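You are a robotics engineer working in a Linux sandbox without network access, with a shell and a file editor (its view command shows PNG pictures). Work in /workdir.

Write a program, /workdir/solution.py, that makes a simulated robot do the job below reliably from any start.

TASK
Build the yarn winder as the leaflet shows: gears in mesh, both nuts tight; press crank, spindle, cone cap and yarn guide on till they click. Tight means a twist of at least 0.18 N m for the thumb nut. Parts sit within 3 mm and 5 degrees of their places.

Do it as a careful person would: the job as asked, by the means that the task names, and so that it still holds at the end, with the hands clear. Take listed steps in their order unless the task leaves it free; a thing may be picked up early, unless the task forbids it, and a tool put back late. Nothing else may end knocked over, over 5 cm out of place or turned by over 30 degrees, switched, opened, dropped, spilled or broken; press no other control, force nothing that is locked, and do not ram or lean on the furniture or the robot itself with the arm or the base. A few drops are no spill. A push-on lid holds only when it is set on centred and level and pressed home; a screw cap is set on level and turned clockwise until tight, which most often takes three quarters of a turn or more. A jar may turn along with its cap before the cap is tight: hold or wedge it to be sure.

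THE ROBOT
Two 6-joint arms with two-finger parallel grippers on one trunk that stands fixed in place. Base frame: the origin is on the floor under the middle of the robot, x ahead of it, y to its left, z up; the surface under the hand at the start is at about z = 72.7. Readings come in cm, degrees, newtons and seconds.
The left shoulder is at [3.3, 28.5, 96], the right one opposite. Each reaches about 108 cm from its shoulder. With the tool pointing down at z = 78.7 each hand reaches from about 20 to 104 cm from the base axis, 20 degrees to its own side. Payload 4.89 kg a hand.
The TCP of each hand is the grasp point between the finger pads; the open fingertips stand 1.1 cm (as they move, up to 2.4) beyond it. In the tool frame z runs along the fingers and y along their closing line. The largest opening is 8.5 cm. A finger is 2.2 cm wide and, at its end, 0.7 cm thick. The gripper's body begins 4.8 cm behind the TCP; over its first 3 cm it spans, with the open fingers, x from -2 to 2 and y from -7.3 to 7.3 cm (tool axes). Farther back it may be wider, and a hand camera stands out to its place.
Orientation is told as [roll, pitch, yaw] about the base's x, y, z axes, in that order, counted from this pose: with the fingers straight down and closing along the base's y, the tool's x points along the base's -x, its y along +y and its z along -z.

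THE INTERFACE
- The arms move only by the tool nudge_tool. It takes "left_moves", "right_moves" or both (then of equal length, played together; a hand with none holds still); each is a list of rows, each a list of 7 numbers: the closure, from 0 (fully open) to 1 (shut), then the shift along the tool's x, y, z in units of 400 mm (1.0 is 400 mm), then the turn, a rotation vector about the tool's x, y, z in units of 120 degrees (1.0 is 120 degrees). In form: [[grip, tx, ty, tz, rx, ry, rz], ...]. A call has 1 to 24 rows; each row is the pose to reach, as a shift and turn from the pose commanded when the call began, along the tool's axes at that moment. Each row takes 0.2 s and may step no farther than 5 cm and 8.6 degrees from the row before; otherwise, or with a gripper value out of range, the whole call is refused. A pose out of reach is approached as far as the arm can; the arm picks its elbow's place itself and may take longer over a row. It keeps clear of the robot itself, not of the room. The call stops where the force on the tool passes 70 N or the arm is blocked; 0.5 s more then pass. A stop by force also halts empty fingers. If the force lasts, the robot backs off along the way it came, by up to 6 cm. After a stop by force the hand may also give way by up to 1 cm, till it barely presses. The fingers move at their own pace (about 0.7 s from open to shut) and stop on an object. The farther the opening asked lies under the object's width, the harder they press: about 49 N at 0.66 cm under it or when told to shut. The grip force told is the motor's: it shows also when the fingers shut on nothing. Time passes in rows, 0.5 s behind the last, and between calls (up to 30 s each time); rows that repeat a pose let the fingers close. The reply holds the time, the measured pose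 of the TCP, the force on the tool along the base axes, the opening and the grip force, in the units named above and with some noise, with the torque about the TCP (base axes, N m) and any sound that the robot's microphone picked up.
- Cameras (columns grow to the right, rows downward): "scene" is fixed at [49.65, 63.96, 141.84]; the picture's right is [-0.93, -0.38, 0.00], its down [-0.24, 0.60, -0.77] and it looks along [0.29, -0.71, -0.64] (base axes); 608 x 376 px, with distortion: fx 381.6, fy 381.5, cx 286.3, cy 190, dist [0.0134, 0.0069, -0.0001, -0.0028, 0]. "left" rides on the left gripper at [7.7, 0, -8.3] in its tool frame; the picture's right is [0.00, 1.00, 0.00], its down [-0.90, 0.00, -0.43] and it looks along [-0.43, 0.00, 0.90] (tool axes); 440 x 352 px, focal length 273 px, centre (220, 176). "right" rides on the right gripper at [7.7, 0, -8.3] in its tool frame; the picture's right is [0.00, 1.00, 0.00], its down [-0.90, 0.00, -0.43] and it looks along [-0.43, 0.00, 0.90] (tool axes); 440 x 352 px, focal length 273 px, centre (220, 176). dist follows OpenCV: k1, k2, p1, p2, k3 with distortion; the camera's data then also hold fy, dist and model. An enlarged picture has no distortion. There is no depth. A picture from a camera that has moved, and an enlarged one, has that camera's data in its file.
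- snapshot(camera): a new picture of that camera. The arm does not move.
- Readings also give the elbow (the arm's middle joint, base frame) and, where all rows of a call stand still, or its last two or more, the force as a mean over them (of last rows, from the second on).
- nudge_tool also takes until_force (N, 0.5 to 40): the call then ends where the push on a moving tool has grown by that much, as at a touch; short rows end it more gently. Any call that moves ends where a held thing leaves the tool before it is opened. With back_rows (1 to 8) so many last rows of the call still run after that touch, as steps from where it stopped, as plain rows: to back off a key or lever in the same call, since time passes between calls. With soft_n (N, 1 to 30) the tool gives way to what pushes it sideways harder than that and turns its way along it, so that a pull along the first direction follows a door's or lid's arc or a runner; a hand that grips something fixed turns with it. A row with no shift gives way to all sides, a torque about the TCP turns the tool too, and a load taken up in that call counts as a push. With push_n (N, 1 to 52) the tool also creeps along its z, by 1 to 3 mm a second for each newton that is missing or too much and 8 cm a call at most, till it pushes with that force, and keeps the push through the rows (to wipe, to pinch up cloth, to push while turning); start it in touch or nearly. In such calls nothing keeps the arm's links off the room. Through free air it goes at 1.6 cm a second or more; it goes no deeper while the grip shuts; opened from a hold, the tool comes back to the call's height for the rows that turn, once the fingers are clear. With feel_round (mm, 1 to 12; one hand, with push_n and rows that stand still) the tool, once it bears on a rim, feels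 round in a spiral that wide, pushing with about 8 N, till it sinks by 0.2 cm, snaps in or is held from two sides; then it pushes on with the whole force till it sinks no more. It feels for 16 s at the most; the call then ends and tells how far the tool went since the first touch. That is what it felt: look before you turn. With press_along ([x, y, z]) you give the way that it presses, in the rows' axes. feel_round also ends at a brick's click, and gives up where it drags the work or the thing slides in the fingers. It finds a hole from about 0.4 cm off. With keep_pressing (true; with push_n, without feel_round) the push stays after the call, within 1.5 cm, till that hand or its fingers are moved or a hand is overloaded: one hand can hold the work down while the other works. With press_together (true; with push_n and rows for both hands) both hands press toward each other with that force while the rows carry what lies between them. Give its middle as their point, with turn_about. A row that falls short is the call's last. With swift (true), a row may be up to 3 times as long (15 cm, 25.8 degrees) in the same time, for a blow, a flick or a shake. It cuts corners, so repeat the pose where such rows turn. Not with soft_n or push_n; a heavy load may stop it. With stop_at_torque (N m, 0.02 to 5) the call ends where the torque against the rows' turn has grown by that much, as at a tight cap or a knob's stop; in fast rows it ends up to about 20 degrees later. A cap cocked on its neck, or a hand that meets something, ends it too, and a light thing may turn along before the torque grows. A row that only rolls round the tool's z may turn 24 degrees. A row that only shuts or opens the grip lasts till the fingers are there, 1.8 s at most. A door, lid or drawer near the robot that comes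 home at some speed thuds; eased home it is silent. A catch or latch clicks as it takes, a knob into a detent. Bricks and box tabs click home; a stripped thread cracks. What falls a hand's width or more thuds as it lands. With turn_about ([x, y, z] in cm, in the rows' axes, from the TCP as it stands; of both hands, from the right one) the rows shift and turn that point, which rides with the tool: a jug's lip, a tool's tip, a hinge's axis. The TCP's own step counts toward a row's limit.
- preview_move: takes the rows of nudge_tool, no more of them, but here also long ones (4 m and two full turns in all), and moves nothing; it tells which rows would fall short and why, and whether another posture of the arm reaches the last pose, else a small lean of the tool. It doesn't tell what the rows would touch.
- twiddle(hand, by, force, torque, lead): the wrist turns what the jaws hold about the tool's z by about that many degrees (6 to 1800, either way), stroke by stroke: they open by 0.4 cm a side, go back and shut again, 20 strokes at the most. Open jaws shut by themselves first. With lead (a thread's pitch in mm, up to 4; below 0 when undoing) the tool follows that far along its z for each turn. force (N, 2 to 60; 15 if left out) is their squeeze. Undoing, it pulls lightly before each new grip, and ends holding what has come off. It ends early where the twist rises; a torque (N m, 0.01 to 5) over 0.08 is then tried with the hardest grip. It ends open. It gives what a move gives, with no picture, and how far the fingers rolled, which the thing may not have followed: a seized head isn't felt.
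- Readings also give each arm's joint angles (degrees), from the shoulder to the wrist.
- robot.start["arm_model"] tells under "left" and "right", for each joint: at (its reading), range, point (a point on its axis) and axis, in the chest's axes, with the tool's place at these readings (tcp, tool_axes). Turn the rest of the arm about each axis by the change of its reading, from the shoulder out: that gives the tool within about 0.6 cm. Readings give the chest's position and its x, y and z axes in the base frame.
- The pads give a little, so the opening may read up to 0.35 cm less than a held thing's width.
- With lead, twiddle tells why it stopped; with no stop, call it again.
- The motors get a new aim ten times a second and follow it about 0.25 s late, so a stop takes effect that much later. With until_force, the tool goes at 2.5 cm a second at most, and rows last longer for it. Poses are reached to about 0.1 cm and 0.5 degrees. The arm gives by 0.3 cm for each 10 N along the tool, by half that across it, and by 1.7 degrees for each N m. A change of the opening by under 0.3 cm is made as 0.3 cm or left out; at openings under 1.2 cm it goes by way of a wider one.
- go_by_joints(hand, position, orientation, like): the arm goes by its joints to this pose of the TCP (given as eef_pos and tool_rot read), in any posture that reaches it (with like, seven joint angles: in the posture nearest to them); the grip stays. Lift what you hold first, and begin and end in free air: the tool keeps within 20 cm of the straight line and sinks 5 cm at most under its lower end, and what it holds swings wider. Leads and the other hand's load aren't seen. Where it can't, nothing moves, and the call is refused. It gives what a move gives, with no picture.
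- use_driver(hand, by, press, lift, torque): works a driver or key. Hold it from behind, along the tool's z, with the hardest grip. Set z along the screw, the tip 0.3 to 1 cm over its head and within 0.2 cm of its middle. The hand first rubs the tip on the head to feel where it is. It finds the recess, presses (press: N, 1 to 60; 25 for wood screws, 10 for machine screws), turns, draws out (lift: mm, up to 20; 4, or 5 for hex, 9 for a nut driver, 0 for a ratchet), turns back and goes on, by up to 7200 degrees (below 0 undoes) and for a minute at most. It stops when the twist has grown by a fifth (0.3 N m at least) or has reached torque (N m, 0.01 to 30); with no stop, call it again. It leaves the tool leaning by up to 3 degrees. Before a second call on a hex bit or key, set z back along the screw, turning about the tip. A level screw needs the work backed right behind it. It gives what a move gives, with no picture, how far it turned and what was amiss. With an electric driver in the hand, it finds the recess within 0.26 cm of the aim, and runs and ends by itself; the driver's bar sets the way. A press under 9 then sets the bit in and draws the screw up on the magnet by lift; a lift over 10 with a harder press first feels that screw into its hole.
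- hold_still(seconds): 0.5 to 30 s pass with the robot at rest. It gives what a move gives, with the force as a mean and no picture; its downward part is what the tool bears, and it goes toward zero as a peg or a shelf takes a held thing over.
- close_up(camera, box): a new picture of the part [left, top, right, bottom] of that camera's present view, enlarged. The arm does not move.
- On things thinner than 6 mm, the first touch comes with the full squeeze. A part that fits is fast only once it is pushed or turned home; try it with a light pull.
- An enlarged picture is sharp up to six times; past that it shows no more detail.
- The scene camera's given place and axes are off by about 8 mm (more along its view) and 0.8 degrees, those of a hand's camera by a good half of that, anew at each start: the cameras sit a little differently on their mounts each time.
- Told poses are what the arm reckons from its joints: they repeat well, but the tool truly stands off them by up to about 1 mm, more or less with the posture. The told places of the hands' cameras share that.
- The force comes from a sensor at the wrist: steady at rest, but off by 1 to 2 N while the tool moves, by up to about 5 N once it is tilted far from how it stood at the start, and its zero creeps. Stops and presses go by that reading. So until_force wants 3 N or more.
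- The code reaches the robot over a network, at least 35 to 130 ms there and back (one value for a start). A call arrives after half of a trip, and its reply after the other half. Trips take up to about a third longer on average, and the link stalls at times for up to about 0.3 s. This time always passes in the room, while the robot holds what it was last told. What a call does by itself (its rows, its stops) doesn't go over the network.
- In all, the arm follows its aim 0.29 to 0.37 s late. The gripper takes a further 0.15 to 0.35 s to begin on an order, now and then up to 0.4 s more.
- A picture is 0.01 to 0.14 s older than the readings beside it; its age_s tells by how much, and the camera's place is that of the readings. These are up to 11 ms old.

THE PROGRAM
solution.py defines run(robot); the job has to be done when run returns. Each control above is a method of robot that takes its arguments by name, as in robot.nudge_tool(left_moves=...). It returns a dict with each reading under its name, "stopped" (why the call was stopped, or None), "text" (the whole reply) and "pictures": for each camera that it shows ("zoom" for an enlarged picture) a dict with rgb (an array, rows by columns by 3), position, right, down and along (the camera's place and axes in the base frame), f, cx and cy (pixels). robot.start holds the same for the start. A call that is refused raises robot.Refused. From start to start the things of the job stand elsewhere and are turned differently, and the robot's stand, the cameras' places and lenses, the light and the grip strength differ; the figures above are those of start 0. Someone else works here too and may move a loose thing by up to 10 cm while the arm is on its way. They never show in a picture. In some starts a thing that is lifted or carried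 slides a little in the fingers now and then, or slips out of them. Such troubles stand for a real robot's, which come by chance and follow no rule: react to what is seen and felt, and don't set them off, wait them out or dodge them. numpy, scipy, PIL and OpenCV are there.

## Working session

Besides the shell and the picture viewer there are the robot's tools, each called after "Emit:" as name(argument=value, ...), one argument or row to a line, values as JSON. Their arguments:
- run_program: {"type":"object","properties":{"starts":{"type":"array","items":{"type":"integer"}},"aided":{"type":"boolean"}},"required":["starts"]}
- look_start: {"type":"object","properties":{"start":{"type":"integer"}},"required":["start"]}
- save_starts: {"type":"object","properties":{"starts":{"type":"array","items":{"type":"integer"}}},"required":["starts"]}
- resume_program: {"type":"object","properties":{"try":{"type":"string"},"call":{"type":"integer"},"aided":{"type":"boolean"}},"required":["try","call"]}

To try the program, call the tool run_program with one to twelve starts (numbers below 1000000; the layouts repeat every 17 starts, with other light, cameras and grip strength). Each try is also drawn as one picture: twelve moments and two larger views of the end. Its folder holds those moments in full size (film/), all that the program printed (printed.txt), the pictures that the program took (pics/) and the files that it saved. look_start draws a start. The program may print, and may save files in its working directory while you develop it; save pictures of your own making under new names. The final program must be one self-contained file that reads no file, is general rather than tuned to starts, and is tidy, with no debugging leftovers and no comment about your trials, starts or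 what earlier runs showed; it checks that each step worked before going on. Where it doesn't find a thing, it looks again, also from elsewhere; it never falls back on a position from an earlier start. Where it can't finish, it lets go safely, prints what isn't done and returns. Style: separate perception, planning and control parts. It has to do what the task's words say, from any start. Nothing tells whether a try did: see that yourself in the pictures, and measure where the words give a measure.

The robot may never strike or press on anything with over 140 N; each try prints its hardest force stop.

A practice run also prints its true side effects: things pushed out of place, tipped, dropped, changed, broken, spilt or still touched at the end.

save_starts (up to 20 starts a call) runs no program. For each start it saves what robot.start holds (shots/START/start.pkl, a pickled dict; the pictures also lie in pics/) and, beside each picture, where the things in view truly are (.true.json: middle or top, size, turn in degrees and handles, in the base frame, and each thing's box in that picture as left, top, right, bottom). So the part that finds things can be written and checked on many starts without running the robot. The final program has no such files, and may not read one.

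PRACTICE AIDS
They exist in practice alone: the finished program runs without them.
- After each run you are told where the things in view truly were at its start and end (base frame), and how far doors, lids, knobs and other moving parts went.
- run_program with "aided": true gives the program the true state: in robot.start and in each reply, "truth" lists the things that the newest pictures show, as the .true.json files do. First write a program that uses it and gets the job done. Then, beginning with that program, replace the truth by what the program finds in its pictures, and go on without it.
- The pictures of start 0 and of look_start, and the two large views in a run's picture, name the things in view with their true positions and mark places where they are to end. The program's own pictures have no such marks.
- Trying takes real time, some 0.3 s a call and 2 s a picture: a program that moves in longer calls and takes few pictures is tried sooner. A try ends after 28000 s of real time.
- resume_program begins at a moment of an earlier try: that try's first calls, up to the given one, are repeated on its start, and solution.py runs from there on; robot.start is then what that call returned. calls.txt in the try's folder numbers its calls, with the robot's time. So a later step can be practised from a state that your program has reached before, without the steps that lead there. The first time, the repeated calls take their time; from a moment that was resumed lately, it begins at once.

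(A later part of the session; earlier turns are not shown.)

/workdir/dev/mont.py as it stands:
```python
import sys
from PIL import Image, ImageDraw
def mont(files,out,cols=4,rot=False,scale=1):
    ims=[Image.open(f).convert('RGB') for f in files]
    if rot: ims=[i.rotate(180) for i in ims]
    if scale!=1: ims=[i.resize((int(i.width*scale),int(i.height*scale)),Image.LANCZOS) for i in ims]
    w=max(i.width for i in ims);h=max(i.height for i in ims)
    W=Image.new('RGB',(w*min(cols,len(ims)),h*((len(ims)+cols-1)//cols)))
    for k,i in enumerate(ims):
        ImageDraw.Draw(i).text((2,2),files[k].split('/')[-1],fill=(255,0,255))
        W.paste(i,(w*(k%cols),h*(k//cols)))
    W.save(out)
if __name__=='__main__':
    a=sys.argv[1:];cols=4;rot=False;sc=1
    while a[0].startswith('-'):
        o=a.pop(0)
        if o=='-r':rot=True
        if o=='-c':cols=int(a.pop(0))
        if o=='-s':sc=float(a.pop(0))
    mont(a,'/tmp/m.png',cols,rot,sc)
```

Emit:
run_program(
  starts=[7,0,5,8,10,12],
  aided=true,
)

```text
start 7: the program ran to its end; ended at 976 s after 560 calls; force stops 0; side effects: none; picture: runs/016_start7/film.png
truly, at the start (base frame, cm): large gear middle [86.5, 29.5, 75.7], turned -156.0 degrees; idler gear middle [72.3, 22.4, 73.9], turned -180.0 degrees; small gear middle [87.4, 12.2, 75.7], turned -42.0 degrees; spacer sleeve middle [63.3, -7.4, 73.9], turned -105.0 degrees; spacer sleeve middle [70.1, 14.8, 73.9], turned 156.0 degrees; bridge plate middle [83.2, -3.8, 74.6], turned -93.0 degrees; yarn cone middle [59.6, -40.5, 76.4], turned 151.0 degrees; thumb nut middle [59.6, -23.4, 73.7], turned 25.0 degrees; thumb nut middle [52.5, -4.6, 73.7], turned 122.0 degrees; crank middle [58.2, 12.0, 74.3], turned 48.0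 degrees; cone spindle middle [69.5, -24.1, 78.1], turned -93.0 degrees; cone cap middle [74.2, -42.4, 73.8], turned 146.0 degrees; yarn guide middle [80.9, -36.8, 80.2], turned -93.0 degrees; winder base middle [71.7, -3.2, 76.3], turned -93.0 degrees; green project board middle [70.2, -3.1, 73.4], turned -93.0 degrees; red shorts middle [85.5, -62.0, 75.5], its own corners (two of the hem, then the upper outer ends) [[81.0, -60.7, 72.3], [81.2, -73.7, 72.2], [91.6, -74.1, 72.7], [95.0, -59.5, 72.3]], the middle of its top edge [87.1, -69.6, 72.3], 18% lying open
truly, at the end (base frame, cm): large gear middle [72.0, 2.7, 78.0], turned 177.0 degrees; idler gear middle [71.7, -3.1, 76.2], turned -143.0 degrees; small gear middle [71.5, -6.9, 78.0], turned -63.0 degrees; spacer sleeve middle [72.3, 8.2, 76.2], turned 146.0 degrees; bridge plate middle [71.8, -1.3, 77.5], turned -93.0 degrees; yarn cone middle [71.5, -6.9, 85.4], turned -176.0 degrees; thumb nut middle [71.3, -11.0, 78.6], turned 28.0 degrees; cone spindle middle [71.5, -6.9, 84.9], turned -85.0 degrees; yarn guide middle [71.0, -15.0, 80.9], turned 87.0 degrees; treat box middle [71.1, 52.4, 73.9], turned -90.0 degrees; toy fish middle [70.5, 43.4, 73.4], turned -8.0 degrees
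truly, parts that move: small brown carton right bottom flap turns from 90 (shut) to 0 (open) degrees: -0 at the start, -0 to -0 on the way, -0 at the end
.01 -0.01  0.22] [-0.3 -0.7  2.4]
 818  464       ~ nudge_tool None snap []
 821  467   press True -0.01/4 -0.02/10 -0.02/14 -0.03/17 -0.12/21 -0.12/8 -0.12/4 -0.10/0
 825  471   seat spindle 0.72 at [3.63 0.02 6.88] tilt 0.1 | err [ 0.01 -0.03  0.06] truetilt 0
 825  471 The spindle is on.
 825  471 STEP yarn cone
 825  471   plan yarn cone right lean 0 w 3.6+1.2 seat
 834  478   examine yarn cone 0.68 at [ 37.89 -10.08   0.14] tilt 0.0 | err [-0.02  0.    0.12] truetilt 0
 844  482   grip 3.45 25.1 [-0.    0.04  0.03]
 852  486   held yarn cone  0.85 [-0.05 -0.01 -0.05] [-0.45  0.01  0.  ]  err [-0.01  0.02  0.17] truetilt 0
 852  487   aim [-0.02  0.01  0.01] 0.75 1381
 865  490   threaded True [ 0.02 -0.1   0.18] [ 0.6 -0.3  1.1]
 869  494   seat yarn cone 0.80 at [3.7  0.04 9.09] tilt 0.1 | err [0.01 0.01 0.08] truetilt 0
 869  494 The yarn cone is on.
 869  494 STEP cone cap
 869  494   plan cone cap right lean 0 w 2.2+1.2 seat
 880  501   examine cone cap 0.74 at [39.    4.67 -0.01] tilt 0.0 | err [ 0.03 -0.   -0.02] truetilt 0
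 887  503   grip 2.15 40.5 [-0.    0.02 -0.03]
 895  507   held cone cap  0.86 [ 0.02  0.   -0.03] [-0.   -0.07 -0.02]  err [-0.02 -0.04  0.03] truetilt 0
 895  508   aim [ 0.03 -0.03  0.  ] 0.77 1605
 900  510   threaded True [ 0.01 -0.03  0.21] [ 0.4 -0.5  1.4]
 905  515       ~ nudge_tool None snap []
 909  519   press True -0.01/6 -0.02/10 -0.02/13 -0.02/18 -0.12/21 -0.12/9 -0.12/4 -0.12/3 -0.11/0
 913  523   seat cone cap 0.88 at [ 3.64 -0.03 15.88] tilt 0.3 | err [-0.03  0.04 -0.03] truetilt 0
 913  523 The cone cap is on.
 913  523 STEP yarn guide
 913  523   plan yarn guide right lean 14 w 1.8+1.2 seat
 923  530   examine yarn guide 0.66 at [32.98 10.92  0.4 ] tilt 0.0 | err [-0.05  0.05 -0.14] truetilt 0 dyaw -179.8
 923  530   plan yarn guide right lean 15 w 1.8+1.2 seat
 936  538   examine yarn guide 0.69 at [32.94 10.9   0.45] tilt 0.0 | err [-0.07  0.09 -0.09] truetilt 0 dyaw 179.7
 945  542   grip 1.8 41.4 [ 0.    0.09 -0.03]
 955  547   held yarn guide  0.76 [-0.01  0.02  0.02] [ 0.02 -0.45 -0.28]  err [ 0.07 -0.02 -0.08] truetilt 0 dyaw -179.9
 955  548   aim [-0.02  0.03 -0.04] 0.80 208
 960  550   threaded True [0.02 0.03 0.07] [ 0.1 -0.2  1.6]
 962  552       ~ nudge_tool None snap []
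 963  553   press True -0.01/4 -0.11/9 -0.11/3
 968  557   seat yarn guide 0.84 at [11.82 -0.02  1.25] tilt 0.2 | err [ 0.03 -0.03 -0.03] truetilt 0 dyaw -179.9
 968  557 The yarn guide is on.
 976  560 END real 2184 pics 131

start 0: the program ran to its end; ended at 1072 s after 602 calls; force stops 0; side effects: none; picture: runs/016_start0/film.png
truly, at the start (base frame, cm): large gear middle [80.8, 21.3, 76.3], turned -136.0 degrees; idler gear middle [68.3, 32.0, 74.5], turned 164.0 degrees; small gear middle [60.8, 16.5, 76.3], turned 48.0 degrees; spacer sleeve middle [90.9, 25.4, 74.5], turned -48.0 degrees; spacer sleeve middle [91.1, 21.5, 74.5], turned 34.0 degrees; bridge plate middle [87.5, -7.6, 75.2], turned -94.0 degrees; yarn cone middle [86.1, -45.7, 77.0], turned -21.0 degrees; thumb nut middle [64.3, -13.8, 74.3], turned -32.0 degrees; thumb nut middle [61.4, -3.4, 74.3], turned 51.0 degrees; crank middle [69.4, 17.1, 74.9], turned -103.0 degrees; cone spindle middle [70.2, -29.8, 75.5], turned -137.0 degrees; cone cap middle [75.9, -42.0, 74.4], turned 144.0 degrees; yarn guide middle [84.6, -40.5, 80.8], turned -94.0 degrees; pate can middle [65.5, 40.6, 74.4], turned -94.0 degrees; winder base middle [76.0, -6.8, 76.9], turned -94.0 degrees; green project board middle [74.5, -6.7, 74.0], turned -94.0 degrees
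truly, at the end (base frame, cm): large gear middle [76.4, -0.8, 78.6], turned -158.0 degrees; idler gear middle [76.0, -6.6, 76.8], turned 36.0 degrees; small gear middle [75.7, -10.4, 78.6], turned 25.0 degrees; spacer sleeve middle [75.4, -14.6, 76.8], turned -138.0 degrees; spacer sleeve middle [76.8, 4.7, 76.8], turned 1.0 degrees; bridge plate middle [76.1, -4.9, 78.1], turned -94.0 degrees; yarn cone middle [75.7, -10.4, 86.0], turned 10.0 degrees; thumb nut middle [75.4, -14.6, 79.2], turned -11.0 degrees; thumb nut middle [76.8, 4.7, 79.2], turned 18.0 degrees; crank middle [76.3, 1.1, 82.5], turned -89.0 degrees; cone spindle middle [75.7, -10.4, 85.5], turned 114.0 degrees; cone cap middle [75.7, -10.4, 90.4], turned 174.0 degrees; yarn guide middle [75.1, -18.6, 81.5], turned 85.0 degrees; pate can middle [65.5, 40.6, 74.4], turned -94.0 degrees; treat box middle [76.4, 48.8, 74.5], turned -91.0 degrees
l None snap []
 904  505   press True -0.01/3 -0.01/9 -0.03/13 -0.03/16 -0.04/22 -0.04/25 -0.07/29 -0.26/31 -0.26/14 -0.26/5 -0.26/3 -0.25/2
 909  509   seat spindle 0.82 at [3.65 0.01 6.93] tilt 0.1 | err [ 0.03 -0.02  0.14] truetilt 0
 909  509 The spindle is on.
 909  509 STEP yarn cone
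 909  509   plan yarn cone right lean 0 w 3.3+1.2 seat
 919  516   examine yarn cone 0.64 at [38.18 12.9   0.06] tilt 0.0 | err [ 0.02 -0.08  0.08] truetilt 0
 928  519   grip 3.2 29.1 [ 0.04 -0.02  0.02]
 937  524   held yarn cone  0.77 [ 0.04 -0.   -0.04] [ 0.05 -0.03  0.34]  err [-0.03 -0.04  0.09] truetilt 0
 937  525   aim [ 0.02 -0.05  0.  ] 0.75 1156
 950  528   threaded True [-0.01 -0.02  0.14] [0.6 0.  1.2]
 955  532   seat yarn cone 0.76 at [ 3.63 -0.    9.05] tilt 0.1 | err [ 0.04 -0.04  0.07] truetilt 0
 955  532 The yarn cone is on.
 955  532 STEP cone cap
 955  532   plan cone cap right lean 0 w 2.2+1.2 seat
 966  539   examine cone cap 0.85 at [35.1   2.45  0.02] tilt 0.0 | err [ 0.07 -0.01  0.04] truetilt 0
 973  541   grip 2.21 38.7 [0.   0.01 0.05]
 981  545   held cone cap  0.86 [ 0.03  0.   -0.01] [-0.06 -0.03 -0.01]  err [ 0.02 -0.04  0.04] truetilt 0
 981  546   aim [ 0.04 -0.    0.  ] 0.74 1708
 987  549   threaded True [-0.03 -0.    0.19] [-0.5  0.2  1.2]
 993  555       ~ nudge_tool None snap []
 996  558   press True 0.00/5 -0.01/8 -0.02/12 -0.02/17 -0.03/20 -0.21/22 -0.22/10 -0.23/2 -0.23/2
1001  562   seat cone cap 0.78 at [ 3.6  -0.05 15.88] tilt 0.3 | err [ 0.03 -0.01 -0.1 ] truetilt 0
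1001  562 The cone cap is on.
1001  562 STEP yarn guide
1001  562   plan yarn guide right lean 14 w 1.8+1.2 seat
1011  569   examine yarn guide 0.63 at [33.05 10.87  0.42] tilt 0.0 | err [-0.04 -0.07 -0.09] truetilt 0 dyaw -179.6
1011  569   plan yarn guide right lean 15 w 1.8+1.2 seat
1025  577   examine yarn guide 0.64 at [32.98 10.89  0.43] tilt 0.0 | err [-0.02  0.01 -0.07] truetilt 0 dyaw 179.8
1036  580   grip 1.79 35.4 [ 0.05  0.02 -0.02]
1046  585   held yarn guide  0.81 [0.01 0.02 0.04] [ 0.09 -0.52 -0.54]  err [ 0.01 -0.02 -0.09] truetilt 0 dyaw -179.6
1046  586   aim [-0.1   0.03 -0.02] 0.85 196
1052  588   threaded True [0.04 0.03 0.06] [0.6 0.  0.4]
1056  593       ~ nudge_tool None snap []
1058  595   press True -0.01/4 -0.02/10 -0.03/13 -0.10/16 -0.34/17 -0.34/7 -0.34/2
1063  599   seat yarn guide 0.85 at [11.82  0.02  1.25] tilt 0.4 | err [ 0.04 -0.04  0.02] truetilt 0 dyaw 178.7
1063  599 The yarn guide is on.
1071  602 END real 2416 pics 142

start 5: the program ran to its end; ended at 1294 s after 727 calls; force stops 0; side effects: none; picture: runs/016_start5/film.png
truly, at the start (base frame, cm): large gear middle [56.7, 4.2, 76.9], turned -118.0 degrees; idler gear middle [57.6, 21.2, 75.1], turned -34.0 degrees; small gear middle [71.4, 21.4, 76.9], turned 179.0 degrees; spacer sleeve middle [59.9, 13.3, 75.2], turned -94.0 degrees; spacer sleeve middle [86.3, 18.3, 75.2], turned 136.0 degrees; bridge plate middle [82.5, 3.8, 75.9], turned -92.0 degrees; yarn cone middle [71.6, -30.5, 77.7], turned 19.0 degrees; thumb nut middle [57.9, -9.3, 75.0], turned -107.0 degrees; thumb nut middle [82.8, -13.3, 75.0], turned 71.0 degrees; crank middle [81.7, 42.3, 75.5], turned -82.0 degrees; cone spindle middle [64.5, -18.3, 76.2], turned -113.0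 degrees; cone cap middle [57.0, -32.9, 75.1], turned -124.0 degrees; yarn guide middle [80.9, -29.2, 81.4], turned -92.0 degrees; toy fish middle [68.8, 50.8, 74.7], turned -7.0 degrees; winder base middle [71.0, 4.2, 77.6], turned -92.0 degrees; address label middle [83.2, 54.8, 81.1], turned -92.0 degrees
truly, at the end (base frame, cm): large gear middle [71.2, 10.2, 79.2], turned -105.0 degrees; idler gear middle [71.0, 4.4, 77.4], turned -102.0 degrees; small gear middle [70.9, 0.6, 79.2], turned 179.0 degrees; bridge plate middle [71.1, 6.0, 78.8], turned -92.0 degrees; yarn cone middle [70.9, 0.6, 86.7], turned 47.0 degrees; thumb nut middle [71.4, 15.7, 79.9], turned -94.0 degrees; thumb nut middle [70.7, -3.6, 79.9], turned 94.0 degrees; crank middle [71.4, 12.1, 83.2], turned -96.0 degrees; cone spindle middle [70.9, 0.6, 86.2], turned -130.0 degrees; yarn guide middle [70.6, -7.6, 82.2], turned 89.0 degrees; pate can middle [58.6, 51.1, 75.1], turned -92.0 degrees; catnip tin middle [58.9, 60.1, 75.4], turned -92.0 degrees; toy fish middle [68.8, 50.8, 74.7], turned -7.0 degrees; treat box middle [69.2, 59.8, 75.2], turned -89.0 degrees
hreaded True [-0.   -0.01  0.22] [ 0.3 -0.2  1.6]
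1141  635       ~ nudge_tool None snap []
1145  639   press True -0.01/4 -0.02/10 -0.02/13 -0.01/17 -0.02/22 -0.12/25 -0.12/11 -0.12/4 -0.12/2 -0.11/1
1149  643   seat spindle 0.73 at [3.6  0.01 6.87] tilt 0.1 | err [0.   0.08 0.02] truetilt 0
1149  643 The spindle is on.
1149  643 STEP yarn cone
1149  643   plan yarn cone right lean 0 w 3.6+1.2 seat
1159  650   examine yarn cone 0.73 at [34.67  1.75  0.09] tilt 0.0 | err [0.06 0.06 0.05] truetilt 0
1166  652   grip 3.48 24.1 [-0.01  0.06  0.02]
1174  656   held yarn cone  0.81 [ 0.03 -0.01 -0.03] [-0.03 -0.02 -2.1 ]  err [-0.01  0.05  0.05] truetilt 0
1174  657   aim [ 0.01 -0.01  0.01] 0.74 1231
1186  660   threaded True [-0.01  0.01  0.15] [0.  0.4 1.1]
1191  664   seat yarn cone 0.79 at [ 3.62 -0.01  9.14] tilt 0.2 | err [-0.01  0.06  0.09] truetilt 0
1191  664 The yarn cone is on.
1191  664 STEP cone cap
1191  664   plan cone cap right lean 0 w 2.2+1.2 seat
1202  671   examine cone cap 0.76 at [ 37.55 -12.85  -0.  ] tilt 0.0 | err [-0.03  0.04 -0.03] truetilt 0
1208  673   grip 2.16 24.5 [ 0.04 -0.    0.06]
1217  677   held cone cap  0.84 [ 0.03  0.   -0.02] [-0.   -0.04 -0.01]  err [-0.03  0.06 -0.06] truetilt 0
1217  678   aim [0.01 0.02 0.01] 0.76 1717
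1222  680   threaded True [0.04 0.01 0.19] [-0.6 -0.2  1.1]
1225  684       ~ nudge_tool None snap []
1227  686   press True -0.01/5 -0.02/9 -0.03/13 -0.13/17 -0.13/7 -0.13/2
1232  690   seat cone cap 0.87 at [ 3.64 -0.09 15.97] tilt 0.1 | err [-0.06  0.05  0.04] truetilt 0
1232  690 The cone cap is on.
1232  690 STEP yarn guide
1232  690   plan yarn guide right lean 15 w 1.8+1.2 seat
1241  697   examine yarn guide 0.63 at [33.05 10.93  0.39] tilt 0.0 | err [ 0.01  0.1  -0.07] truetilt 0 dyaw -179.2
1241  697   plan yarn guide right lean 15 w 1.8+1.2 seat
1255  705   examine yarn guide 0.70 at [33.04 10.9   0.42] tilt 0.0 | err [-0.02  0.11 -0.04] truetilt 0 dyaw -179.7
1261  707   grip 1.8 24.3 [0.01 0.01 0.03]
1272  712   held yarn guide  0.81 [ 0.02 -0.02  0.03] [-0.06 -0.45  0.76]  err [ 0.01  0.03 -0.12] truetilt 0 dyaw 179.1
1272  713   aim [-0.06 -0.04 -0.04] 0.79 201
1279  717   threaded True [ 0.04 -0.02  0.05] [-1.3 -0.1  6.5]
1280  718       ~ nudge_tool None snap []
1281  720   press True -0.12/12 -0.12/3 -0.12/1
1286  724   seat yarn guide 0.86 at [11.82  0.01  1.26] tilt 0.4 | err [ 0.   -0.01 -0.05] truetilt 0 dyaw -179.9
1286  724 The yarn guide is on.
1294  727 END real 2738 pics 187

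start 8: the program ran to its end; ended at 1133 s after 659 calls; force stops 0; side effects: none; picture: runs/016_start8/film.png
truly, at the start (base frame, cm): large gear middle [65.3, 26.7, 75.8], turned 61.0 degrees; idler gear middle [59.1, 13.3, 74.0], turned 32.0 degrees; small gear middle [83.6, 22.3, 75.8], turned 158.0 degrees; spacer sleeve middle [56.9, 3.0, 74.0], turned 83.0 degrees; spacer sleeve middle [74.4, 15.9, 74.0], turned -163.0 degrees; bridge plate middle [87.1, -9.1, 74.7], turned -93.0 degrees; yarn cone middle [58.2, -46.7, 76.5], turned -136.0 degrees; thumb nut middle [65.4, -22.4, 73.8], turned 76.0 degrees; thumb nut middle [90.5, -37.1, 73.8], turned -55.0 degrees; crank middle [91.9, 19.1, 74.4], turned 89.0 degrees; cone spindle middle [74.1, -27.1, 75.0], turned 164.0 degrees; cone cap middle [55.7, -41.0, 73.9], turned 86.0 degrees; yarn guide middle [85.0, -42.0, 80.3], turned -93.0 degrees; winder base middle [75.6, -8.5, 76.4], turned -93.0 degrees; green project board middle [74.1, -8.4, 73.5], turned -93.0 degrees; pate can middle [64.0, 38.6, 73.9], turned -93.0 degrees
truly, at the end (base frame, cm): large gear middle [75.9, -2.5, 78.1], turned 35.0 degrees; idler gear middle [75.6, -8.3, 76.3], turned 77.0 degrees; small gear middle [75.4, -12.1, 78.1], turned 118.0 degrees; spacer sleeve middle [75.3, -16.3, 76.3], turned 136.0 degrees; spacer sleeve middle [76.2, 3.0, 76.3], turned 128.0 degrees; bridge plate middle [75.8, -6.6, 77.6], turned -93.0 degrees; yarn cone middle [75.5, -12.1, 85.5], turned -98.0 degrees; thumb nut middle [76.2, 3.0, 78.7], turned 106.0 degrees; thumb nut middle [75.2, -16.3, 78.7], turned -13.0 degrees; crank middle [76.0, -0.6, 82.0], turned -93.0 degrees; cone spindle middle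 [75.4, -12.1, 85.0], turned 90.0 degrees; cone cap middle [75.4, -12.1, 89.8], turned 122.0 degrees; yarn guide middle [75.0, -20.3, 81.0], turned -93.0 degrees; catnip tin middle [64.4, 47.6, 74.2], turned -93.0 degrees; pate can middle [64.0, 38.6, 73.9], turned -93.0 degrees; treat box middle [74.7, 47.1, 74.0], turned -90.0 degrees
one right lean 0 w 3.6+1.2 seat
 947  538   examine yarn cone 0.71 at [ 39.06 -15.67   0.17] tilt 0.3 | err [-0.01 -0.04  0.05] truetilt 0
 955  541   grip 3.4 21.5 [-0.03 -0.02  0.04]
 964  546   held yarn cone  0.84 [ 0.07 -0.   -0.02] [-0.36  0.22  0.16]  err [ 0.07  0.09 -0.05] truetilt 1
 964  547   aim [ 0.01 -0.03  0.01] 0.76 1258
 976  550   threaded True [0.03 0.08 0.13] [0.7 0.  1.8]
 981  554   seat yarn cone 0.82 at [3.55 0.02 9.21] tilt 0.4 | err [0.02 0.08 0.09] truetilt 0
 981  554 The yarn cone is on.
 981  554 STEP cone cap
 981  554   plan cone cap right lean 0 w 2.2+1.2 seat
 992  561   examine cone cap 0.71 at [ 33.41 -18.34   0.02] tilt 0.0 | err [-0.03  0.01 -0.09] truetilt 0
 998  563   grip 2.18 24.9 [ 0.02  0.   -0.01]
1007  567   held cone cap  0.81 [ 0.06  0.   -0.02] [ 0.19 -0.08 -0.01]  err [ 0.04 -0.01 -0.12] truetilt 0
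1007  568   aim [0.01 0.04 0.01] 0.76 1716
1012  570   threaded True [0.06 0.04 0.19] [ 0.2 -0.7  1.7]
1028  588   press False -0.01/4 -0.02/8 -0.02/12 -0.17/14 -0.24/18 -0.37/19 -0.37/24 -0.38/28 -0.38/31 -0.38/38 -0.38/41 -0.39/45 -0.39/50 -0.39/54 -0.38/24 -0.35/10 -0.34/2 -0.33/1
1034  593   seat cone cap 0.90 at [ 3.64 -0.06 16.13] tilt 0.1 | err [-0.04  0.02 -0.08] truetilt 0
1038  597   aim [ 0.04 -0.02  0.  ] 0.74 1747
1051  605       ~ nudge_tool None snap []
1054  608   press True -0.01/3 -0.02/8 -0.03/12 -0.04/16 -0.05/22 -0.15/24 -0.14/10 -0.13/5 -0.12/2
1057  610 The cone cap is on.
1057  610 STEP yarn guide
1057  610   plan yarn guide right lean 14 w 1.8+1.2 seat
1067  617   examine yarn guide 0.73 at [33.05 10.8   0.38] tilt 0.0 | err [-0.02  0.01 -0.25] truetilt 0 dyaw 0.6
1073  619   grip 1.8 26.4 [-0.01  0.    0.03]
1079  623   held yarn guide  0.81 [-0.02  0.01  0.01] [-0.02 -0.39  0.22]  err [-0.11  0.01 -0.26] truetilt 0 dyaw -0.1
1079  624   aim [-0.14 -0.01 -0.05] 0.75 206
1085  626   threaded True [ 0.01 -0.01  0.07] [0.2 0.4 1. ]
1093  635   press False -0.01/3 -0.02/9 -0.04/13 -0.18/14 -0.40/15 -0.59/15 -0.57/6 -0.57/2 -0.56/1
1097  639   seat yarn guide 0.80 at [11.83 -0.02  1.38] tilt 0.3 | err [-0.1  -0.02 -0.11] truetilt 0 dyaw 4.5
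1104  643   aim [0.09 0.09 0.02] 0.73 1118
1119  652       ~ nudge_tool None snap []
1121  653       ~ nudge_tool the held thing left the tool  []
1122  654       ~ nudge_tool the held thing left the tool  []
1122  654   press True -0.03/4 -0.06/7 -0.11/11 -0.16/14 -0.27/20 0.23/-2 -0.16/0
1126  656 The yarn guide is on.
1132  659 END real 2662 pics 158

start 10: the program ran to its end; ended at 1000 s after 610 calls; force stops 0; side effects: none; picture: runs/016_start10/film.png
truly, at the start (base frame, cm): large gear middle [73.2, 19.3, 76.8], turned -160.0 degrees; idler gear middle [59.3, -2.5, 75.0], turned -69.0 degrees; small gear middle [87.2, 14.4, 76.8], turned 131.0 degrees; spacer sleeve middle [65.5, 21.9, 75.1], turned -103.0 degrees; spacer sleeve middle [84.6, 1.0, 75.1], turned -168.0 degrees; bridge plate middle [81.0, -15.6, 75.8], turned -95.0 degrees; yarn cone middle [61.3, -46.2, 77.6], turned -79.0 degrees; thumb nut middle [59.2, -27.7, 74.9], turned -109.0 degrees; thumb nut middle [47.6, -51.9, 74.9], turned -28.0 degrees; crank middle [55.4, 7.3, 75.5], turned 80.0 degrees; cone spindle middle [66.1, -35.6, 76.1], turned 141.0 degrees; cone cap middle [54.6, -52.0, 75.0], turned -60.0 degrees; yarn guide middle [77.8, -48.5, 81.4], turned -95.0 degrees; pate can middle [59.7, 32.9, 75.0], turned -95.0 degrees; winder base middle [69.6, -14.7, 77.5], turned -95.0 degrees; yarn winder leaflet middle [98.5, -27.2, 86.6], turned -93.0 degrees
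truly, at the end (base frame, cm): large gear middle [70.1, -8.7, 79.1], turned 177.0 degrees; idler gear middle [69.6, -14.4, 77.3], turned -125.0 degrees; small gear middle [69.2, -18.3, 79.1], turned 86.0 degrees; spacer sleeve middle [68.9, -22.4, 77.4], turned -73.0 degrees; spacer sleeve middle [70.5, -3.2, 77.4], turned 122.0 degrees; bridge plate middle [69.7, -12.9, 78.7], turned -95.0 degrees; yarn cone middle [69.3, -18.3, 86.6], turned -55.0 degrees; thumb nut middle [70.6, -3.2, 79.8], turned -81.0 degrees; thumb nut middle [68.9, -22.4, 79.8], turned 43.0 degrees; crank middle [70.0, -6.7, 83.1], turned -89.0 degrees; cone spindle middle [69.2, -18.3, 86.1], turned 86.0 degrees; cone cap middle [69.2, -18.3, 90.9], turned -20.0 degrees; yarn guide middle [68.5, -26.4, 82.1], turned 84.0 degrees; catnip tin middle [60.5, 41.8, 75.3], turned -95.0 degrees; small brown carton back bottom flap middle [64.6, 60.0, 74.6], turned to 0.0 degrees (shut 90.0, open 0.0); small brown carton right bottom flap middle [64.8, 57.0, 73.9], turned to -0.0 degrees (shut 90.0, open 0.0)
truly, parts that move: small brown carton back bottom flap turns from 90 (shut) to 0 (open) degrees: 0 at the start, 0 to 0 on the way, 0 at the end; small brown carton right bottom flap turns from 90 (shut) to 0 (open) degrees: -0 at the start, -0 to -0 on the way, -0 at the end
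3 0.03 0.22] [0.1 0.2 1.5]
 849  516       ~ nudge_tool None snap []
 853  520   press True 0.00/4 -0.01/10 -0.01/14 -0.01/19 -0.02/25 -0.03/29 -0.09/32 -0.21/33 -0.21/13 -0.20/5 -0.20/2 -0.20/0
 857  524   seat spindle 0.72 at [3.62 0.01 6.98] tilt 0.2 | err [0.02 0.05 0.1 ] truetilt 0
 857  524 The spindle is on.
 857  524 STEP yarn cone
 857  524   plan yarn cone right lean 0 w 3.6+1.2 seat
 865  531   examine yarn cone 0.67 at [32.08 -5.6   0.16] tilt 0.0 | err [-0.1   0.06  0.09] truetilt 0
 872  534   grip 3.48 27.8 [0.05 0.05 0.02]
 880  538   held yarn cone  0.81 [-0.12 -0.   -0.02] [-0.01 -0.07 -0.  ]  err [-0.06  0.01  0.07] truetilt 0
 880  539   aim [ 0.03 -0.01  0.  ] 0.70 1358
 892  542   threaded True [ 0.04 -0.01  0.19] [-0.1 -0.3  0.7]
 897  546   seat yarn cone 0.80 at [3.61 0.02 9.22] tilt 0.1 | err [-0.02  0.05  0.15] truetilt 0
 897  546 The yarn cone is on.
 897  546 STEP cone cap
 897  546   plan cone cap right lean 0 w 2.2+1.2 seat
 907  553   examine cone cap 0.75 at [ 38.47 -11.68   0.05] tilt 0.0 | err [ 0.02  0.01 -0.01] truetilt 0
 914  555   grip 2.2 29.1 [ 0.02 -0.01  0.05]
 923  560   held cone cap  0.84 [ 0.01 -0.   -0.01] [-0.09 -0.03  0.02]  err [ 0.   -0.01  0.01] truetilt 0
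 923  561   aim [ 0.02 -0.01  0.  ] 0.70 1712
 927  563   threaded True [0.05 0.01 0.26] [-0.9  0.6  0.8]
 930  566       ~ nudge_tool None snap []
 932  568   press True -0.02/6 -0.03/10 -0.16/13 -0.15/5 -0.15/3
 936  572   seat cone cap 0.86 at [ 3.63 -0.07 16.01] tilt 0.1 | err [0.   0.02 0.04] truetilt 0
 936  572 The cone cap is on.
 936  572 STEP yarn guide
 936  572   plan yarn guide right lean 14 w 1.8+1.2 seat
 945  579   examine yarn guide 0.62 at [33.01 10.96  0.41] tilt 0.0 | err [-0.08  0.01 -0.18] truetilt 0 dyaw -179.7
 945  579   plan yarn guide right lean 15 w 1.8+1.2 seat
 958  587   examine yarn guide 0.65 at [32.96 10.95  0.45] tilt 0.0 | err [-0.09  0.06 -0.14] truetilt 0 dyaw -179.7
 968  590   grip 1.8 29.4 [ 0.03 -0.02 -0.  ]
 979  595   held yarn guide  0.77 [ 0.01 -0.01  0.01] [ 0.05 -0.4  -0.74]  err [ 0.03 -0.05 -0.14] truetilt 1 dyaw -179.2
 979  596   aim [-0.06  0.04 -0.03] 0.82 201
 983  598   threaded True [0.03 0.01 0.07] [0.5 0.1 1.6]
 986  601       ~ nudge_tool None snap []
 988  603   press True -0.01/4 -0.03/11 -0.13/13 -0.13/5 -0.12/0
 992  607   seat yarn guide 0.82 at [11.82 -0.    1.28] tilt 0.5 | err [ 0.02 -0.08 -0.05] truetilt 0 dyaw -174.6
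 992  607 The yarn guide is on.
 999  610 END real 2292 pics 153

start 12: the program ran to its end; ended at 1012 s after 639 calls; force stops 0; side effects: none; picture: runs/016_start12/film.png
truly, at the start (base frame, cm): large gear middle [67.0, 1.9, 76.1], turned 70.0 degrees; idler gear middle [72.0, 40.4, 74.3], turned 33.0 degrees; small gear middle [94.4, 27.7, 76.1], turned -21.0 degrees; spacer sleeve middle [69.0, 32.2, 74.3], turned 112.0 degrees; spacer sleeve middle [69.0, 14.8, 74.3], turned 153.0 degrees; bridge plate middle [90.9, 3.0, 75.0], turned -95.0 degrees; yarn cone middle [87.5, -36.1, 76.8], turned -42.0 degrees; thumb nut middle [70.6, -12.7, 74.1], turned 70.0 degrees; thumb nut middle [87.8, -24.0, 74.1], turned -179.0 degrees; crank middle [95.6, 38.0, 74.7], turned -95.0 degrees; cone spindle middle [76.5, -16.7, 78.5], turned -95.0 degrees; cone cap middle [59.9, -28.3, 74.2], turned -38.0 degrees; yarn guide middle [87.4, -29.8, 80.6], turned -95.0 degrees; pate can middle [69.9, 51.7, 74.2], turned -95.0 degrees; winder base middle [79.4, 4.1, 76.7], turned -95.0 degrees; green project board middle [78.0, 4.2, 73.8], turned -95.0 degrees
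truly, at the end (base frame, cm): large gear middle [80.0, 10.1, 78.4], turned 71.0 degrees; idler gear middle [79.4, 4.3, 76.6], turned -66.0 degrees; small gear middle [79.1, 0.5, 78.4], turned -36.0 degrees; bridge plate middle [79.6, 6.0, 77.9], turned -95.0 degrees; yarn cone middle [79.1, 0.6, 85.8], turned -17.0 degrees; thumb nut middle [80.5, 15.5, 79.0], turned 102.0 degrees; thumb nut middle [78.7, -3.7, 79.0], turned -164.0 degrees; crank middle [80.2, 12.0, 82.3], turned -99.0 degrees; cone spindle middle [79.1, 0.5, 85.3], turned -85.0 degrees; cone cap middle [79.1, 0.5, 90.2], turned -21.0 degrees; yarn guide middle [78.3, -7.7, 81.3], turned 86.0 degrees; pate can middle [69.9, 51.7, 74.2], turned -95.0 degrees
5  517 STEP yarn cone
 825  517   plan yarn cone right lean 0 w 3.3+1.2 seat
 834  524   examine yarn cone 0.60 at [39.29 11.73  0.02] tilt 0.0 | err [-0.11 -0.16  0.01] truetilt 0
 843  527   grip 3.15 23.6 [-0.02 -0.05 -0.  ]
 852  532   held yarn cone  0.49 [0.12 0.   0.09] [-0.3  -0.03 -7.01]  err [-0.07 -0.07  0.21] truetilt 0
 852  533   aim [-0.02  0.    0.  ] 0.75 1135
 864  536   threaded True [-0.07 -0.06  0.34] [0.3 0.1 1.2]
 869  540   seat yarn cone 0.73 at [ 3.67 -0.01  9.15] tilt 0.2 | err [-0.06 -0.08  0.13] truetilt 0
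 869  540 The yarn cone is on.
 869  540 STEP cone cap
 869  540   plan cone cap right lean 0 w 2.2+1.2 seat
 879  547   examine cone cap 0.77 at [ 34.1  -16.44  -0.03] tilt 0.0 | err [-0.1  -0.13 -0.05] truetilt 0
 886  549   grip 2.16 23.9 [-0.03  0.06  0.01]
 894  553   held cone cap  0.83 [-0.01 -0.   -0.02] [ 0.01 -0.   -0.  ]  err [-0.01 -0.16 -0.12] truetilt 0
 894  554   aim [-0.01 -0.02  0.  ] 0.73 1661
 899  556   threaded True [ 0.05 -0.    0.17] [-0.1  0.1  0.8]
 917  576   press False 0.00/5 -0.01/10 -0.01/13 -0.02/18 -0.05/21 -0.15/23 -0.36/23 -0.36/28 -0.36/32 -0.36/35 -0.36/40 -0.37/44 -0.37/49 -0.37/52 -0.37/55 -0.37/60 -0.35/30 -0.34/16 -0.33/10 -0.35/5
 922  581   seat cone cap 0.90 at [ 3.56 -0.02 16.11] tilt 0.5 | err [-0.07 -0.09 -0.02] truetilt 0
 926  585   aim [-0.03  0.05  0.  ] 0.70 1753
 941  595       ~ nudge_tool None snap []
 944  599   press True -0.01/7 -0.02/10 -0.03/13 -0.04/16 -0.05/21 -0.05/24 -0.13/27 -0.12/14 -0.11/8 -0.11/4 -0.10/3
 947  601 The cone cap is on.
 947  601 STEP yarn guide
 947  601   plan yarn guide right lean 14 w 1.8+1.2 seat
 957  608   examine yarn guide 0.65 at [33.03 11.06  0.37] tilt 0.0 | err [-0.09 -0.12 -0.17] truetilt 0 dyaw -178.6
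 957  608   plan yarn guide right lean 15 w 1.8+1.2 seat
 970  616   examine yarn guide 0.60 at [32.99 11.06  0.38] tilt 0.0 | err [-0.08 -0.09 -0.16] truetilt 0 dyaw 179.3
 979  618   grip 1.79 24.4 [ 0.01 -0.05  0.  ]
 989  623   held yarn guide  0.79 [ 0.01 -0.01  0.02] [-0.05 -0.41  0.55]  err [ 0.03 -0.14 -0.15] truetilt 0 dyaw 179.3
 989  624   aim [ 0.03 -0.01 -0.04] 0.81 199
 994  626   threaded True [ 0.04 -0.05  0.  ] [-1.2  0.4  6.1]
 996  628       ~ nudge_tool None snap []
 999  632   press True -0.01/12 -0.09/13 -0.09/6 -0.09/4 -0.09/1 -0.09/1
1004  636   seat yarn guide 0.84 at [11.84 -0.    1.21] tilt 0.2 | err [-0.02 -0.13 -0.08] truetilt 0 dyaw -179.9
1004  636 The yarn guide is on.
1012  639 END real 2380 pics 168
```

```bash
cd /workdir && grep -h -A100 "STEP crank" runs/016_start{0,10,5}/printed.txt | grep -B100 "The crank is on" | grep -E "crank|press|thread|Trying" | cut -c1-170; grep -E "Trying|SLID|wiggle|feel|bears" runs/016_*/printed.txt | cut -c10-170; grep -A22 "STEP thumb" runs/016_start8/printed.txt | cut -c1-150 | head -44
```

```text
 731  406 STEP crank
 731  406   plan crank left lean 29 w 1.9+1.2 stage [-21.  -8.   0.] tilt 0
 753  414   examine crank 0.70 at [-21.01  -6.46   1.63] tilt 89.8 | err [-0.03 -0.09  0.03] truetilt 90 dyaw 0.3
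 768  420   held crank  0.79 [-0.05 -0.   -0.03] [ 0.41 -0.17  0.36]  err [ 0.01 -0.02 -0.04] truetilt 0 dyaw 0.9
 777  425   plan crank left lean 0 w 3.2+1.2 seat
 787  432   examine crank 0.52 at [-20.94  -8.3    0.05] tilt 0.0 | err [-0.01 -0.06  0.07] truetilt 0 dyaw 0.1
 801  438   held crank  0.62 [-0.01 -0.01  0.03] [0.04 0.11 0.29]  err [-0.05 -0.07  0.01] truetilt 0 dyaw -0.1
 807  442   threaded True [-0.01 -0.02  0.14] [ 0.1 -0.1  1.1]
 816  451   press True 0.00/4 -0.01/9 -0.01/13 -0.04/16 -0.05/20 -0.63/15 -0.63/8 -0.63/2 -0.63/1
 821  455   seat crank 0.49 at [-5.97 -0.02  6.82] tilt 0.7 | err [ 0.06 -0.    0.03] truetilt 0 dyaw -3.3
 821  455 The crank is on.
 893  493   threaded True [ 0.05 -0.04  0.22] [0.  0.  0.8]
 904  505   press True -0.01/3 -0.01/9 -0.03/13 -0.03/16 -0.04/22 -0.04/25 -0.07/29 -0.26/31 -0.26/14 -0.26/5 -0.26/3 -0.25/2
 950  528   threaded True [-0.01 -0.02  0.14] [0.6 0.  1.2]
 987  549   threaded True [-0.03 -0.    0.19] [-0.5  0.2  1.2]
 996  558   press True 0.00/5 -0.01/8 -0.02/12 -0.02/17 -0.03/20 -0.21/22 -0.22/10 -0.23/2 -0.23/2
1052  588   threaded True [0.04 0.03 0.06] [0.6 0.  0.4]
1058  595   press True -0.01/4 -0.02/10 -0.03/13 -0.10/16 -0.34/17 -0.34/7 -0.34/2
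 688  423 STEP crank
 688  423   plan crank left lean 44 w 1.9+1.2 stage [ -1. -10.   0.] tilt 0
 710  431   examine crank 0.57 at [-22.7  -17.92   1.7 ] tilt 89.3 | err [-0.03 -0.07  0.03] truetilt 90 dyaw 0.2
 727  437   held crank  0.58 [ 0.    0.03 -0.01] [-0.19 -0.16 -0.54]  err [-0.11  0.05  0.01] truetilt 1 dyaw 0.8
 735  442   plan crank right lean 0 w 3.2+1.2 seat
 750  450   examine crank 0.59 at [ -0.94 -10.24   0.06] tilt 0.0 | err [ 0.03 -0.04 -0.01] truetilt 0 dyaw -0.3
 766  457   held crank  0.64 [-0.    0.    0.02] [-0.71 -0.12  0.94]  err [ 0.04 -0.09  0.03] truetilt 0 dyaw -1.1
 770  460   threaded True [ 0.01 -0.01  0.18] [ 0.3 -0.1  1.1]
 777  469   press True -0.01/4 -0.03/10 -0.08/13 -0.13/18 -0.18/21 -0.60/19 -0.60/6 -0.60/2 -0.59/0
 782  473   seat crank 0.50 at [-5.98 -0.01  6.82] tilt 0.7 | err [ 0.19 -0.06 -0.06] truetilt 0 dyaw -4.9
 782  473 The crank is on.
 843  508   threaded True [0.03 0.03 0.22] [0.1 0.2 1.5]
 853  520   press True 0.00/4 -0.01/10 -0.01/14 -0.01/19 -0.02/25 -0.03/29 -0.09/32 -0.21/33 -0.21/13 -0.20/5 -0.20/2 -0.20/0
 892  542   threaded True [ 0.04 -0.01  0.19] [-0.1 -0.3  0.7]
 927  563   threaded True [0.05 0.01 0.26] [-0.9  0.6  0.8]
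 932  568   press True -0.02/6 -0.03/10 -0.16/13 -0.15/5 -0.15/3
 983  598   threaded True [0.03 0.01 0.07] [0.5 0.1 1.6]
 988  603   press True -0.01/4 -0.03/11 -0.13/13 -0.13/5 -0.12/0
 755  441 STEP crank
 755  441   plan crank left lean 12 w 1.9+1.2 stage [  3. -13.   2.] tilt 90
 778  449   examine crank 0.41 at [-36.98  11.76   1.58] tilt 91.4 | err [ 0.01  0.   -0.08] truetilt 92 dyaw 0.2
 778  449 Trying again, as the crank is not where it was seen.
 804  460   examine crank 0.53 at [-37.    11.87   1.61] tilt 92.0 | err [ 0.1  -0.03 -0.13] truetilt 92 dyaw 0.8
 804  460   note crank 0.53 at [-37.    11.87   1.61] tilt 92.0 | err [ 0.1  -0.03 -0.13] truetilt 92 dyaw 0.8 
 825  469   examine crank 0.56 at [-36.96  11.85   1.5 ] tilt 90.3 | err [ 0.08 -0.03 -0.12] truetilt 92 dyaw 0.6
 825  469   note crank 0.56 at [-36.96  11.85   1.5 ] tilt 90.3 | err [ 0.08 -0.03 -0.12] truetilt 92 dyaw 0.6 
 845  478   examine crank 0.56 at [-37.    11.86   1.63] tilt 91.9 | err [ 0.09 -0.02 -0.07] truetilt 92 dyaw 0.9
 845  478   note crank 0.56 at [-37.    11.86   1.63] tilt 91.9 | err [ 0.09 -0.02 -0.07] truetilt 92 dyaw 0.9 DROPPED
 870  492   plan crank left lean 26 w 1.9+1.2 stage [  3. -12.   2.] tilt 90
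 901  500   examine crank 0.49 at [-36.77  11.7    1.82] tilt 92.2 | err [-0.04 -0.2   0.1 ] truetilt 92 dyaw -0.4
 920  508   held crank SLID 0.76 [-0.31 -0.01  0.33] [ 0.84 -0.61 -1.18]  err [ 0.15  0.17 -0.06] truetilt 90 dyaw 0.0
 923  511   held crank  0.78 [ 0.01  0.   -0.01] [ 0.34 -0.05 -0.1 ]  err [ 0.15  0.22 -0.02] truetilt 89 dyaw 0.0
 931  516   plan crank right lean 45 w 1.9+1.2 stage [  0. -14.   0.] tilt 0
 958  525   examine crank 0.58 at [  2.98 -11.79   1.72] tilt 89.0 | err [-0.07  0.1   0.1 ] truetilt 90 dyaw 0.1
 975  531   held crank  0.70 [0.01 0.04 0.05] [ 0.07 -0.03  0.6 ]  err [-0.11 -0.01  0.04] truetilt 2 dyaw 0.7
 983  536   plan crank left lean 0 w 3.2+1.2 seat
 998  544   examine crank 0.59 at [  0.02 -13.96   0.02] tilt 0.0 | err [-0.02  0.03 -0.02] truetilt 0 dyaw 0.3
1017  552   held crank  0.65 [-0.05  0.    0.02] [ 0.03 -0.43 -0.07]  err [-0.03  0.04  0.01] truetilt 0 dyaw 1.0
1024  557   threaded True [0.01 0.02 0.14] [-0.2  0.   0.9]
1032  566   press False -0.01/4 -0.03/10 -0.05/13 -0.16/17 -0.16/20 -0.18/25 -1.17/11 -1.16/5 -1.16/1
1036  570   seat crank 0.64 at [-6.05 -0.06  6.97] tilt 1.3 | err [ 0.02 -0.05  0.08] truetilt 6 dyaw 1.3
1061  588   press True 0.00/4 -0.01/10 -0.01/14 -0.02/17 -0.03/23 -0.03/28 -0.04/31 -0.12/35 -0.11/13 -0.11/5 -0.10/2 -0.10/2
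1065  590 The crank is on.
start0/printed.txt: 202  137   held idler gear SLID 0.76 [ 0.01 -0.   -0.3 ] [-0.14 -0.04 -0.02]  err [-0.04 -0.09  0.02] truetilt 0 dyaw 0.2
start10/printed.txt: 354  236       ~ nudge_tool it sank and bears again, or is held from two sides  [[-0.11, -0.16, -0.82]]
start10/printed.txt: 502  309 Trying again, as the fingers have met something.
start10/printed.txt: 514  318 Trying again, as the thumb nut is not where it was seen.
start12/printed.txt: 157  136   held large gear SLID 0.87 [-0.03 -0.   -0.06] [ 0.07 -0.2   4.1 ]  err [-0.01  0.06  0.07] truetilt 0 dyaw -0.4
start12/printed.txt: 521  334   held thumb nut SLID 0.90 [ 0.03 -0.   -0.18] [ 0.37 -0.27  0.28]  err [ 0.02 -0.12  0.02] truetilt 1
start12/printed.txt: 706  438 Trying again, as the crank has left the fingers.
start5/printed.txt: 170  133 Trying again, as the fingers have not got the part.
start5/printed.txt: 190  144 Trying again, as the idler gear is not where it was seen.
start5/printed.txt: 243  173   held idler gear SLID 0.76 [ 0.   -0.   -0.63] [-0.2  -0.71 -0.26]  err [0.01 0.05 0.08] truetilt 1 dyaw 0.0
start5/printed.txt: 243  173 Trying again, as the idler gear can't be put there as it is held.
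start5/printed.txt: 778  449 Trying again, as the crank is not where it was seen.
start5/printed.txt: 920  508   held crank SLID 0.76 [-0.31 -0.01  0.33] [ 0.84 -0.61 -1.18]  err [ 0.15  0.17 -0.06] truetilt 90 dyaw 0.0
start7/printed.txt: 307  203       ~ nudge_tool it sank and bears again, or is held from two sides  [[-0.1, -0.06, -0.81]]
start8/printed.txt: 554  322       ~ nudge_tool it sank and bears again, or is held from two sides  [[-0.04, -0.01, -0.02]]
 381  239 STEP thumb nut
 381  239   plan thumb nut right lean 0 w 3.0+1.2 seat
 391  246   examine thumb nut 0.74 at [14.42 -9.55  0.25] tilt 0.4 | err [-0.05 -0.02  0.09] truetilt 0
 398  248   grip 2.89 22.2 [-0.01 -0.05 -0.03]
 405  252   held thumb nut  0.90 [ 0.01 -0.01  0.  ] [-0.49  0.06 -0.06]  err [ 0.03  0.02 -0.03] truetilt 2
 405  253   aim [0.11 0.   0.  ] 0.67 527
 410  256   threaded True [-0.    0.08  0.81] [-1.4  0.3  1.5]
 414  260   seat thumb nut 0.82 at [-11.49  -0.04   5.85] tilt 0.4 | err [-0.05  0.02 -0.01] truetilt 0
 419  264   aim [ 0.03 -0.02  0.  ] 0.65 697
 503  298       ~ nudge_tool the torque grew by the amount asked  []
 504  299   nut down True (np.float64(-156.0), np.float64(156.0))
 519  301       ~ twiddle the twist at the wrist rose to the torque asked for  [0.0, 2]
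 522  304   aim [-0.01  0.01 -0.  ] 0.67 659
 522  305   seat thumb nut 0.85 at [-11.51  -0.03   4.98] tilt 0.3 | err [-0.01  0.03 -0.08] truetilt 0
 522  305 The thumb nut is on.
 522  305 STEP thumb nut
 522  305   plan thumb nut right lean 0 w 3.0+1.2 seat
 531  312   examine thumb nut 0.66 at [27.83 16.11  0.28] tilt 0.4 | err [-0.03  0.07  0.13] truetilt 0
 539  314   grip 2.86 22.0 [0.01 0.04 0.01]
 545  318   held thumb nut  0.85 [0.05 0.01 0.04] [ 0.23 -0.05  2.21]  err [-0.06  0.03  0.04] truetilt 0
 545  319   aim [-0.08  0.03  0.02] 0.76 441
 554  322       ~ nudge_tool it sank and bears again, or is held from two sides  [[-0.04, -0.01, -0.02]]
 556  323   threaded True [-0.05 -0.02  0.81] [0.3 0.  0.6]
 560  327   seat thumb nut 0.84 at [ 7.83 -0.02  5.8 ] tilt 0.3 | err [ 0.01  0.03 -0.03] truetilt 0
 566  331   aim [ 0.02 -0.03  0.  ] 0.75 822
 684  399       ~ nudge_tool the torque grew by the amount asked  []
 685  400   nut down True (np.float64(-140.0), np.float64(-12.0))
 699  402       ~ twiddle the twist at the wrist rose to the torque asked for  [7.0, 2]
 703  405   aim [-0.01 -0.01  0.  ] 0.74 644
 703  406   seat thumb nut 0.80 at [ 7.81 -0.03  5.  ] tilt 0.2 | err [ 0.02  0.02 -0.03] truetilt 0
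 703  406 The thumb nut is on.
 703  406 STEP crank
 703  406   plan crank left lean 4 w 1.9+1.2 stage [ -3. -12.   2.] tilt 89
 726  414   examine crank 0.54 at [-30.16  12.7    1.84] tilt 88.1 | err [-0.05 -0.01  0.15] truetilt 90 dyaw 0.4
 737  418   grip 1.87 26.8 [ 0.02  0.   -0.  ]
 746  423   held crank  0.53 [-0.06 -0.    0.01] [-0.36  0.54 -0.59]  err [-0.07  0.01  0.12] truetilt 92 dyaw 0.4
 755  428   plan crank right lean 45 w 1.9+1.2 stage [ -1. -14.   0.] tilt 0
 776  436   examine crank 0.63 at [ -2.75 -12.54   1.55] tilt 89.2 | err [-0.09  0.03 -0.17] truetilt 90 dyaw 0.9
```

View /workdir/runs/016_start0/film.png

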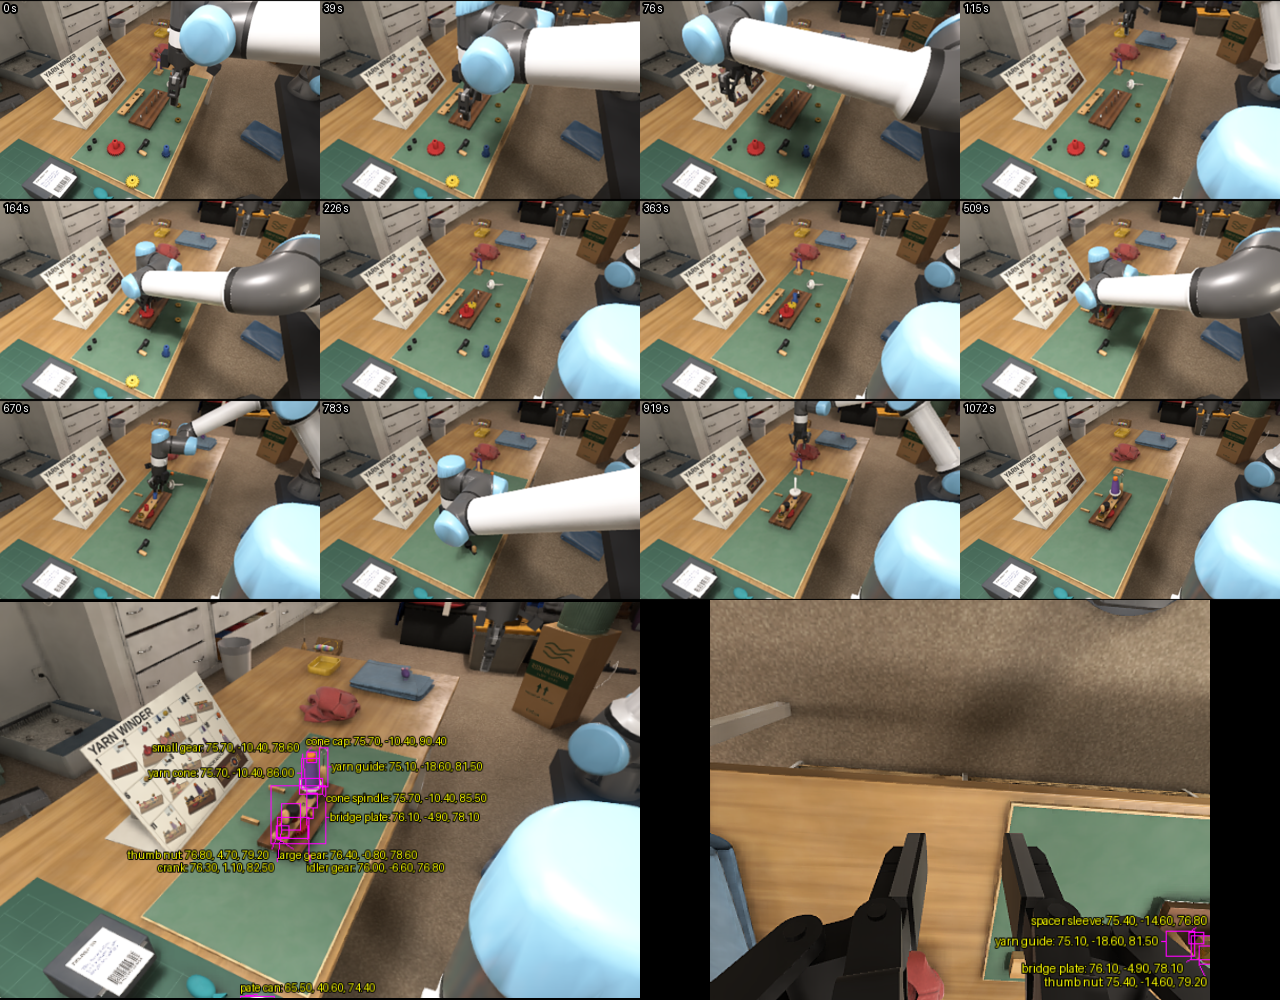

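```bash
cd /workdir && R=runs/016_start; python dev/mont.py -c 4 ${R}0/o_0569_ex* ${R}0/o_0585* ${R}0/o_0599* ${R}8/o_0617_ex* ${R}8/o_0623* ${R}8/o_0639* ${R}0/o_0432_ex1* ${R}0/o_0438* ${R}0/o_0455* ${R}5/o_0449_ex1*
```

```text
(no output)
```

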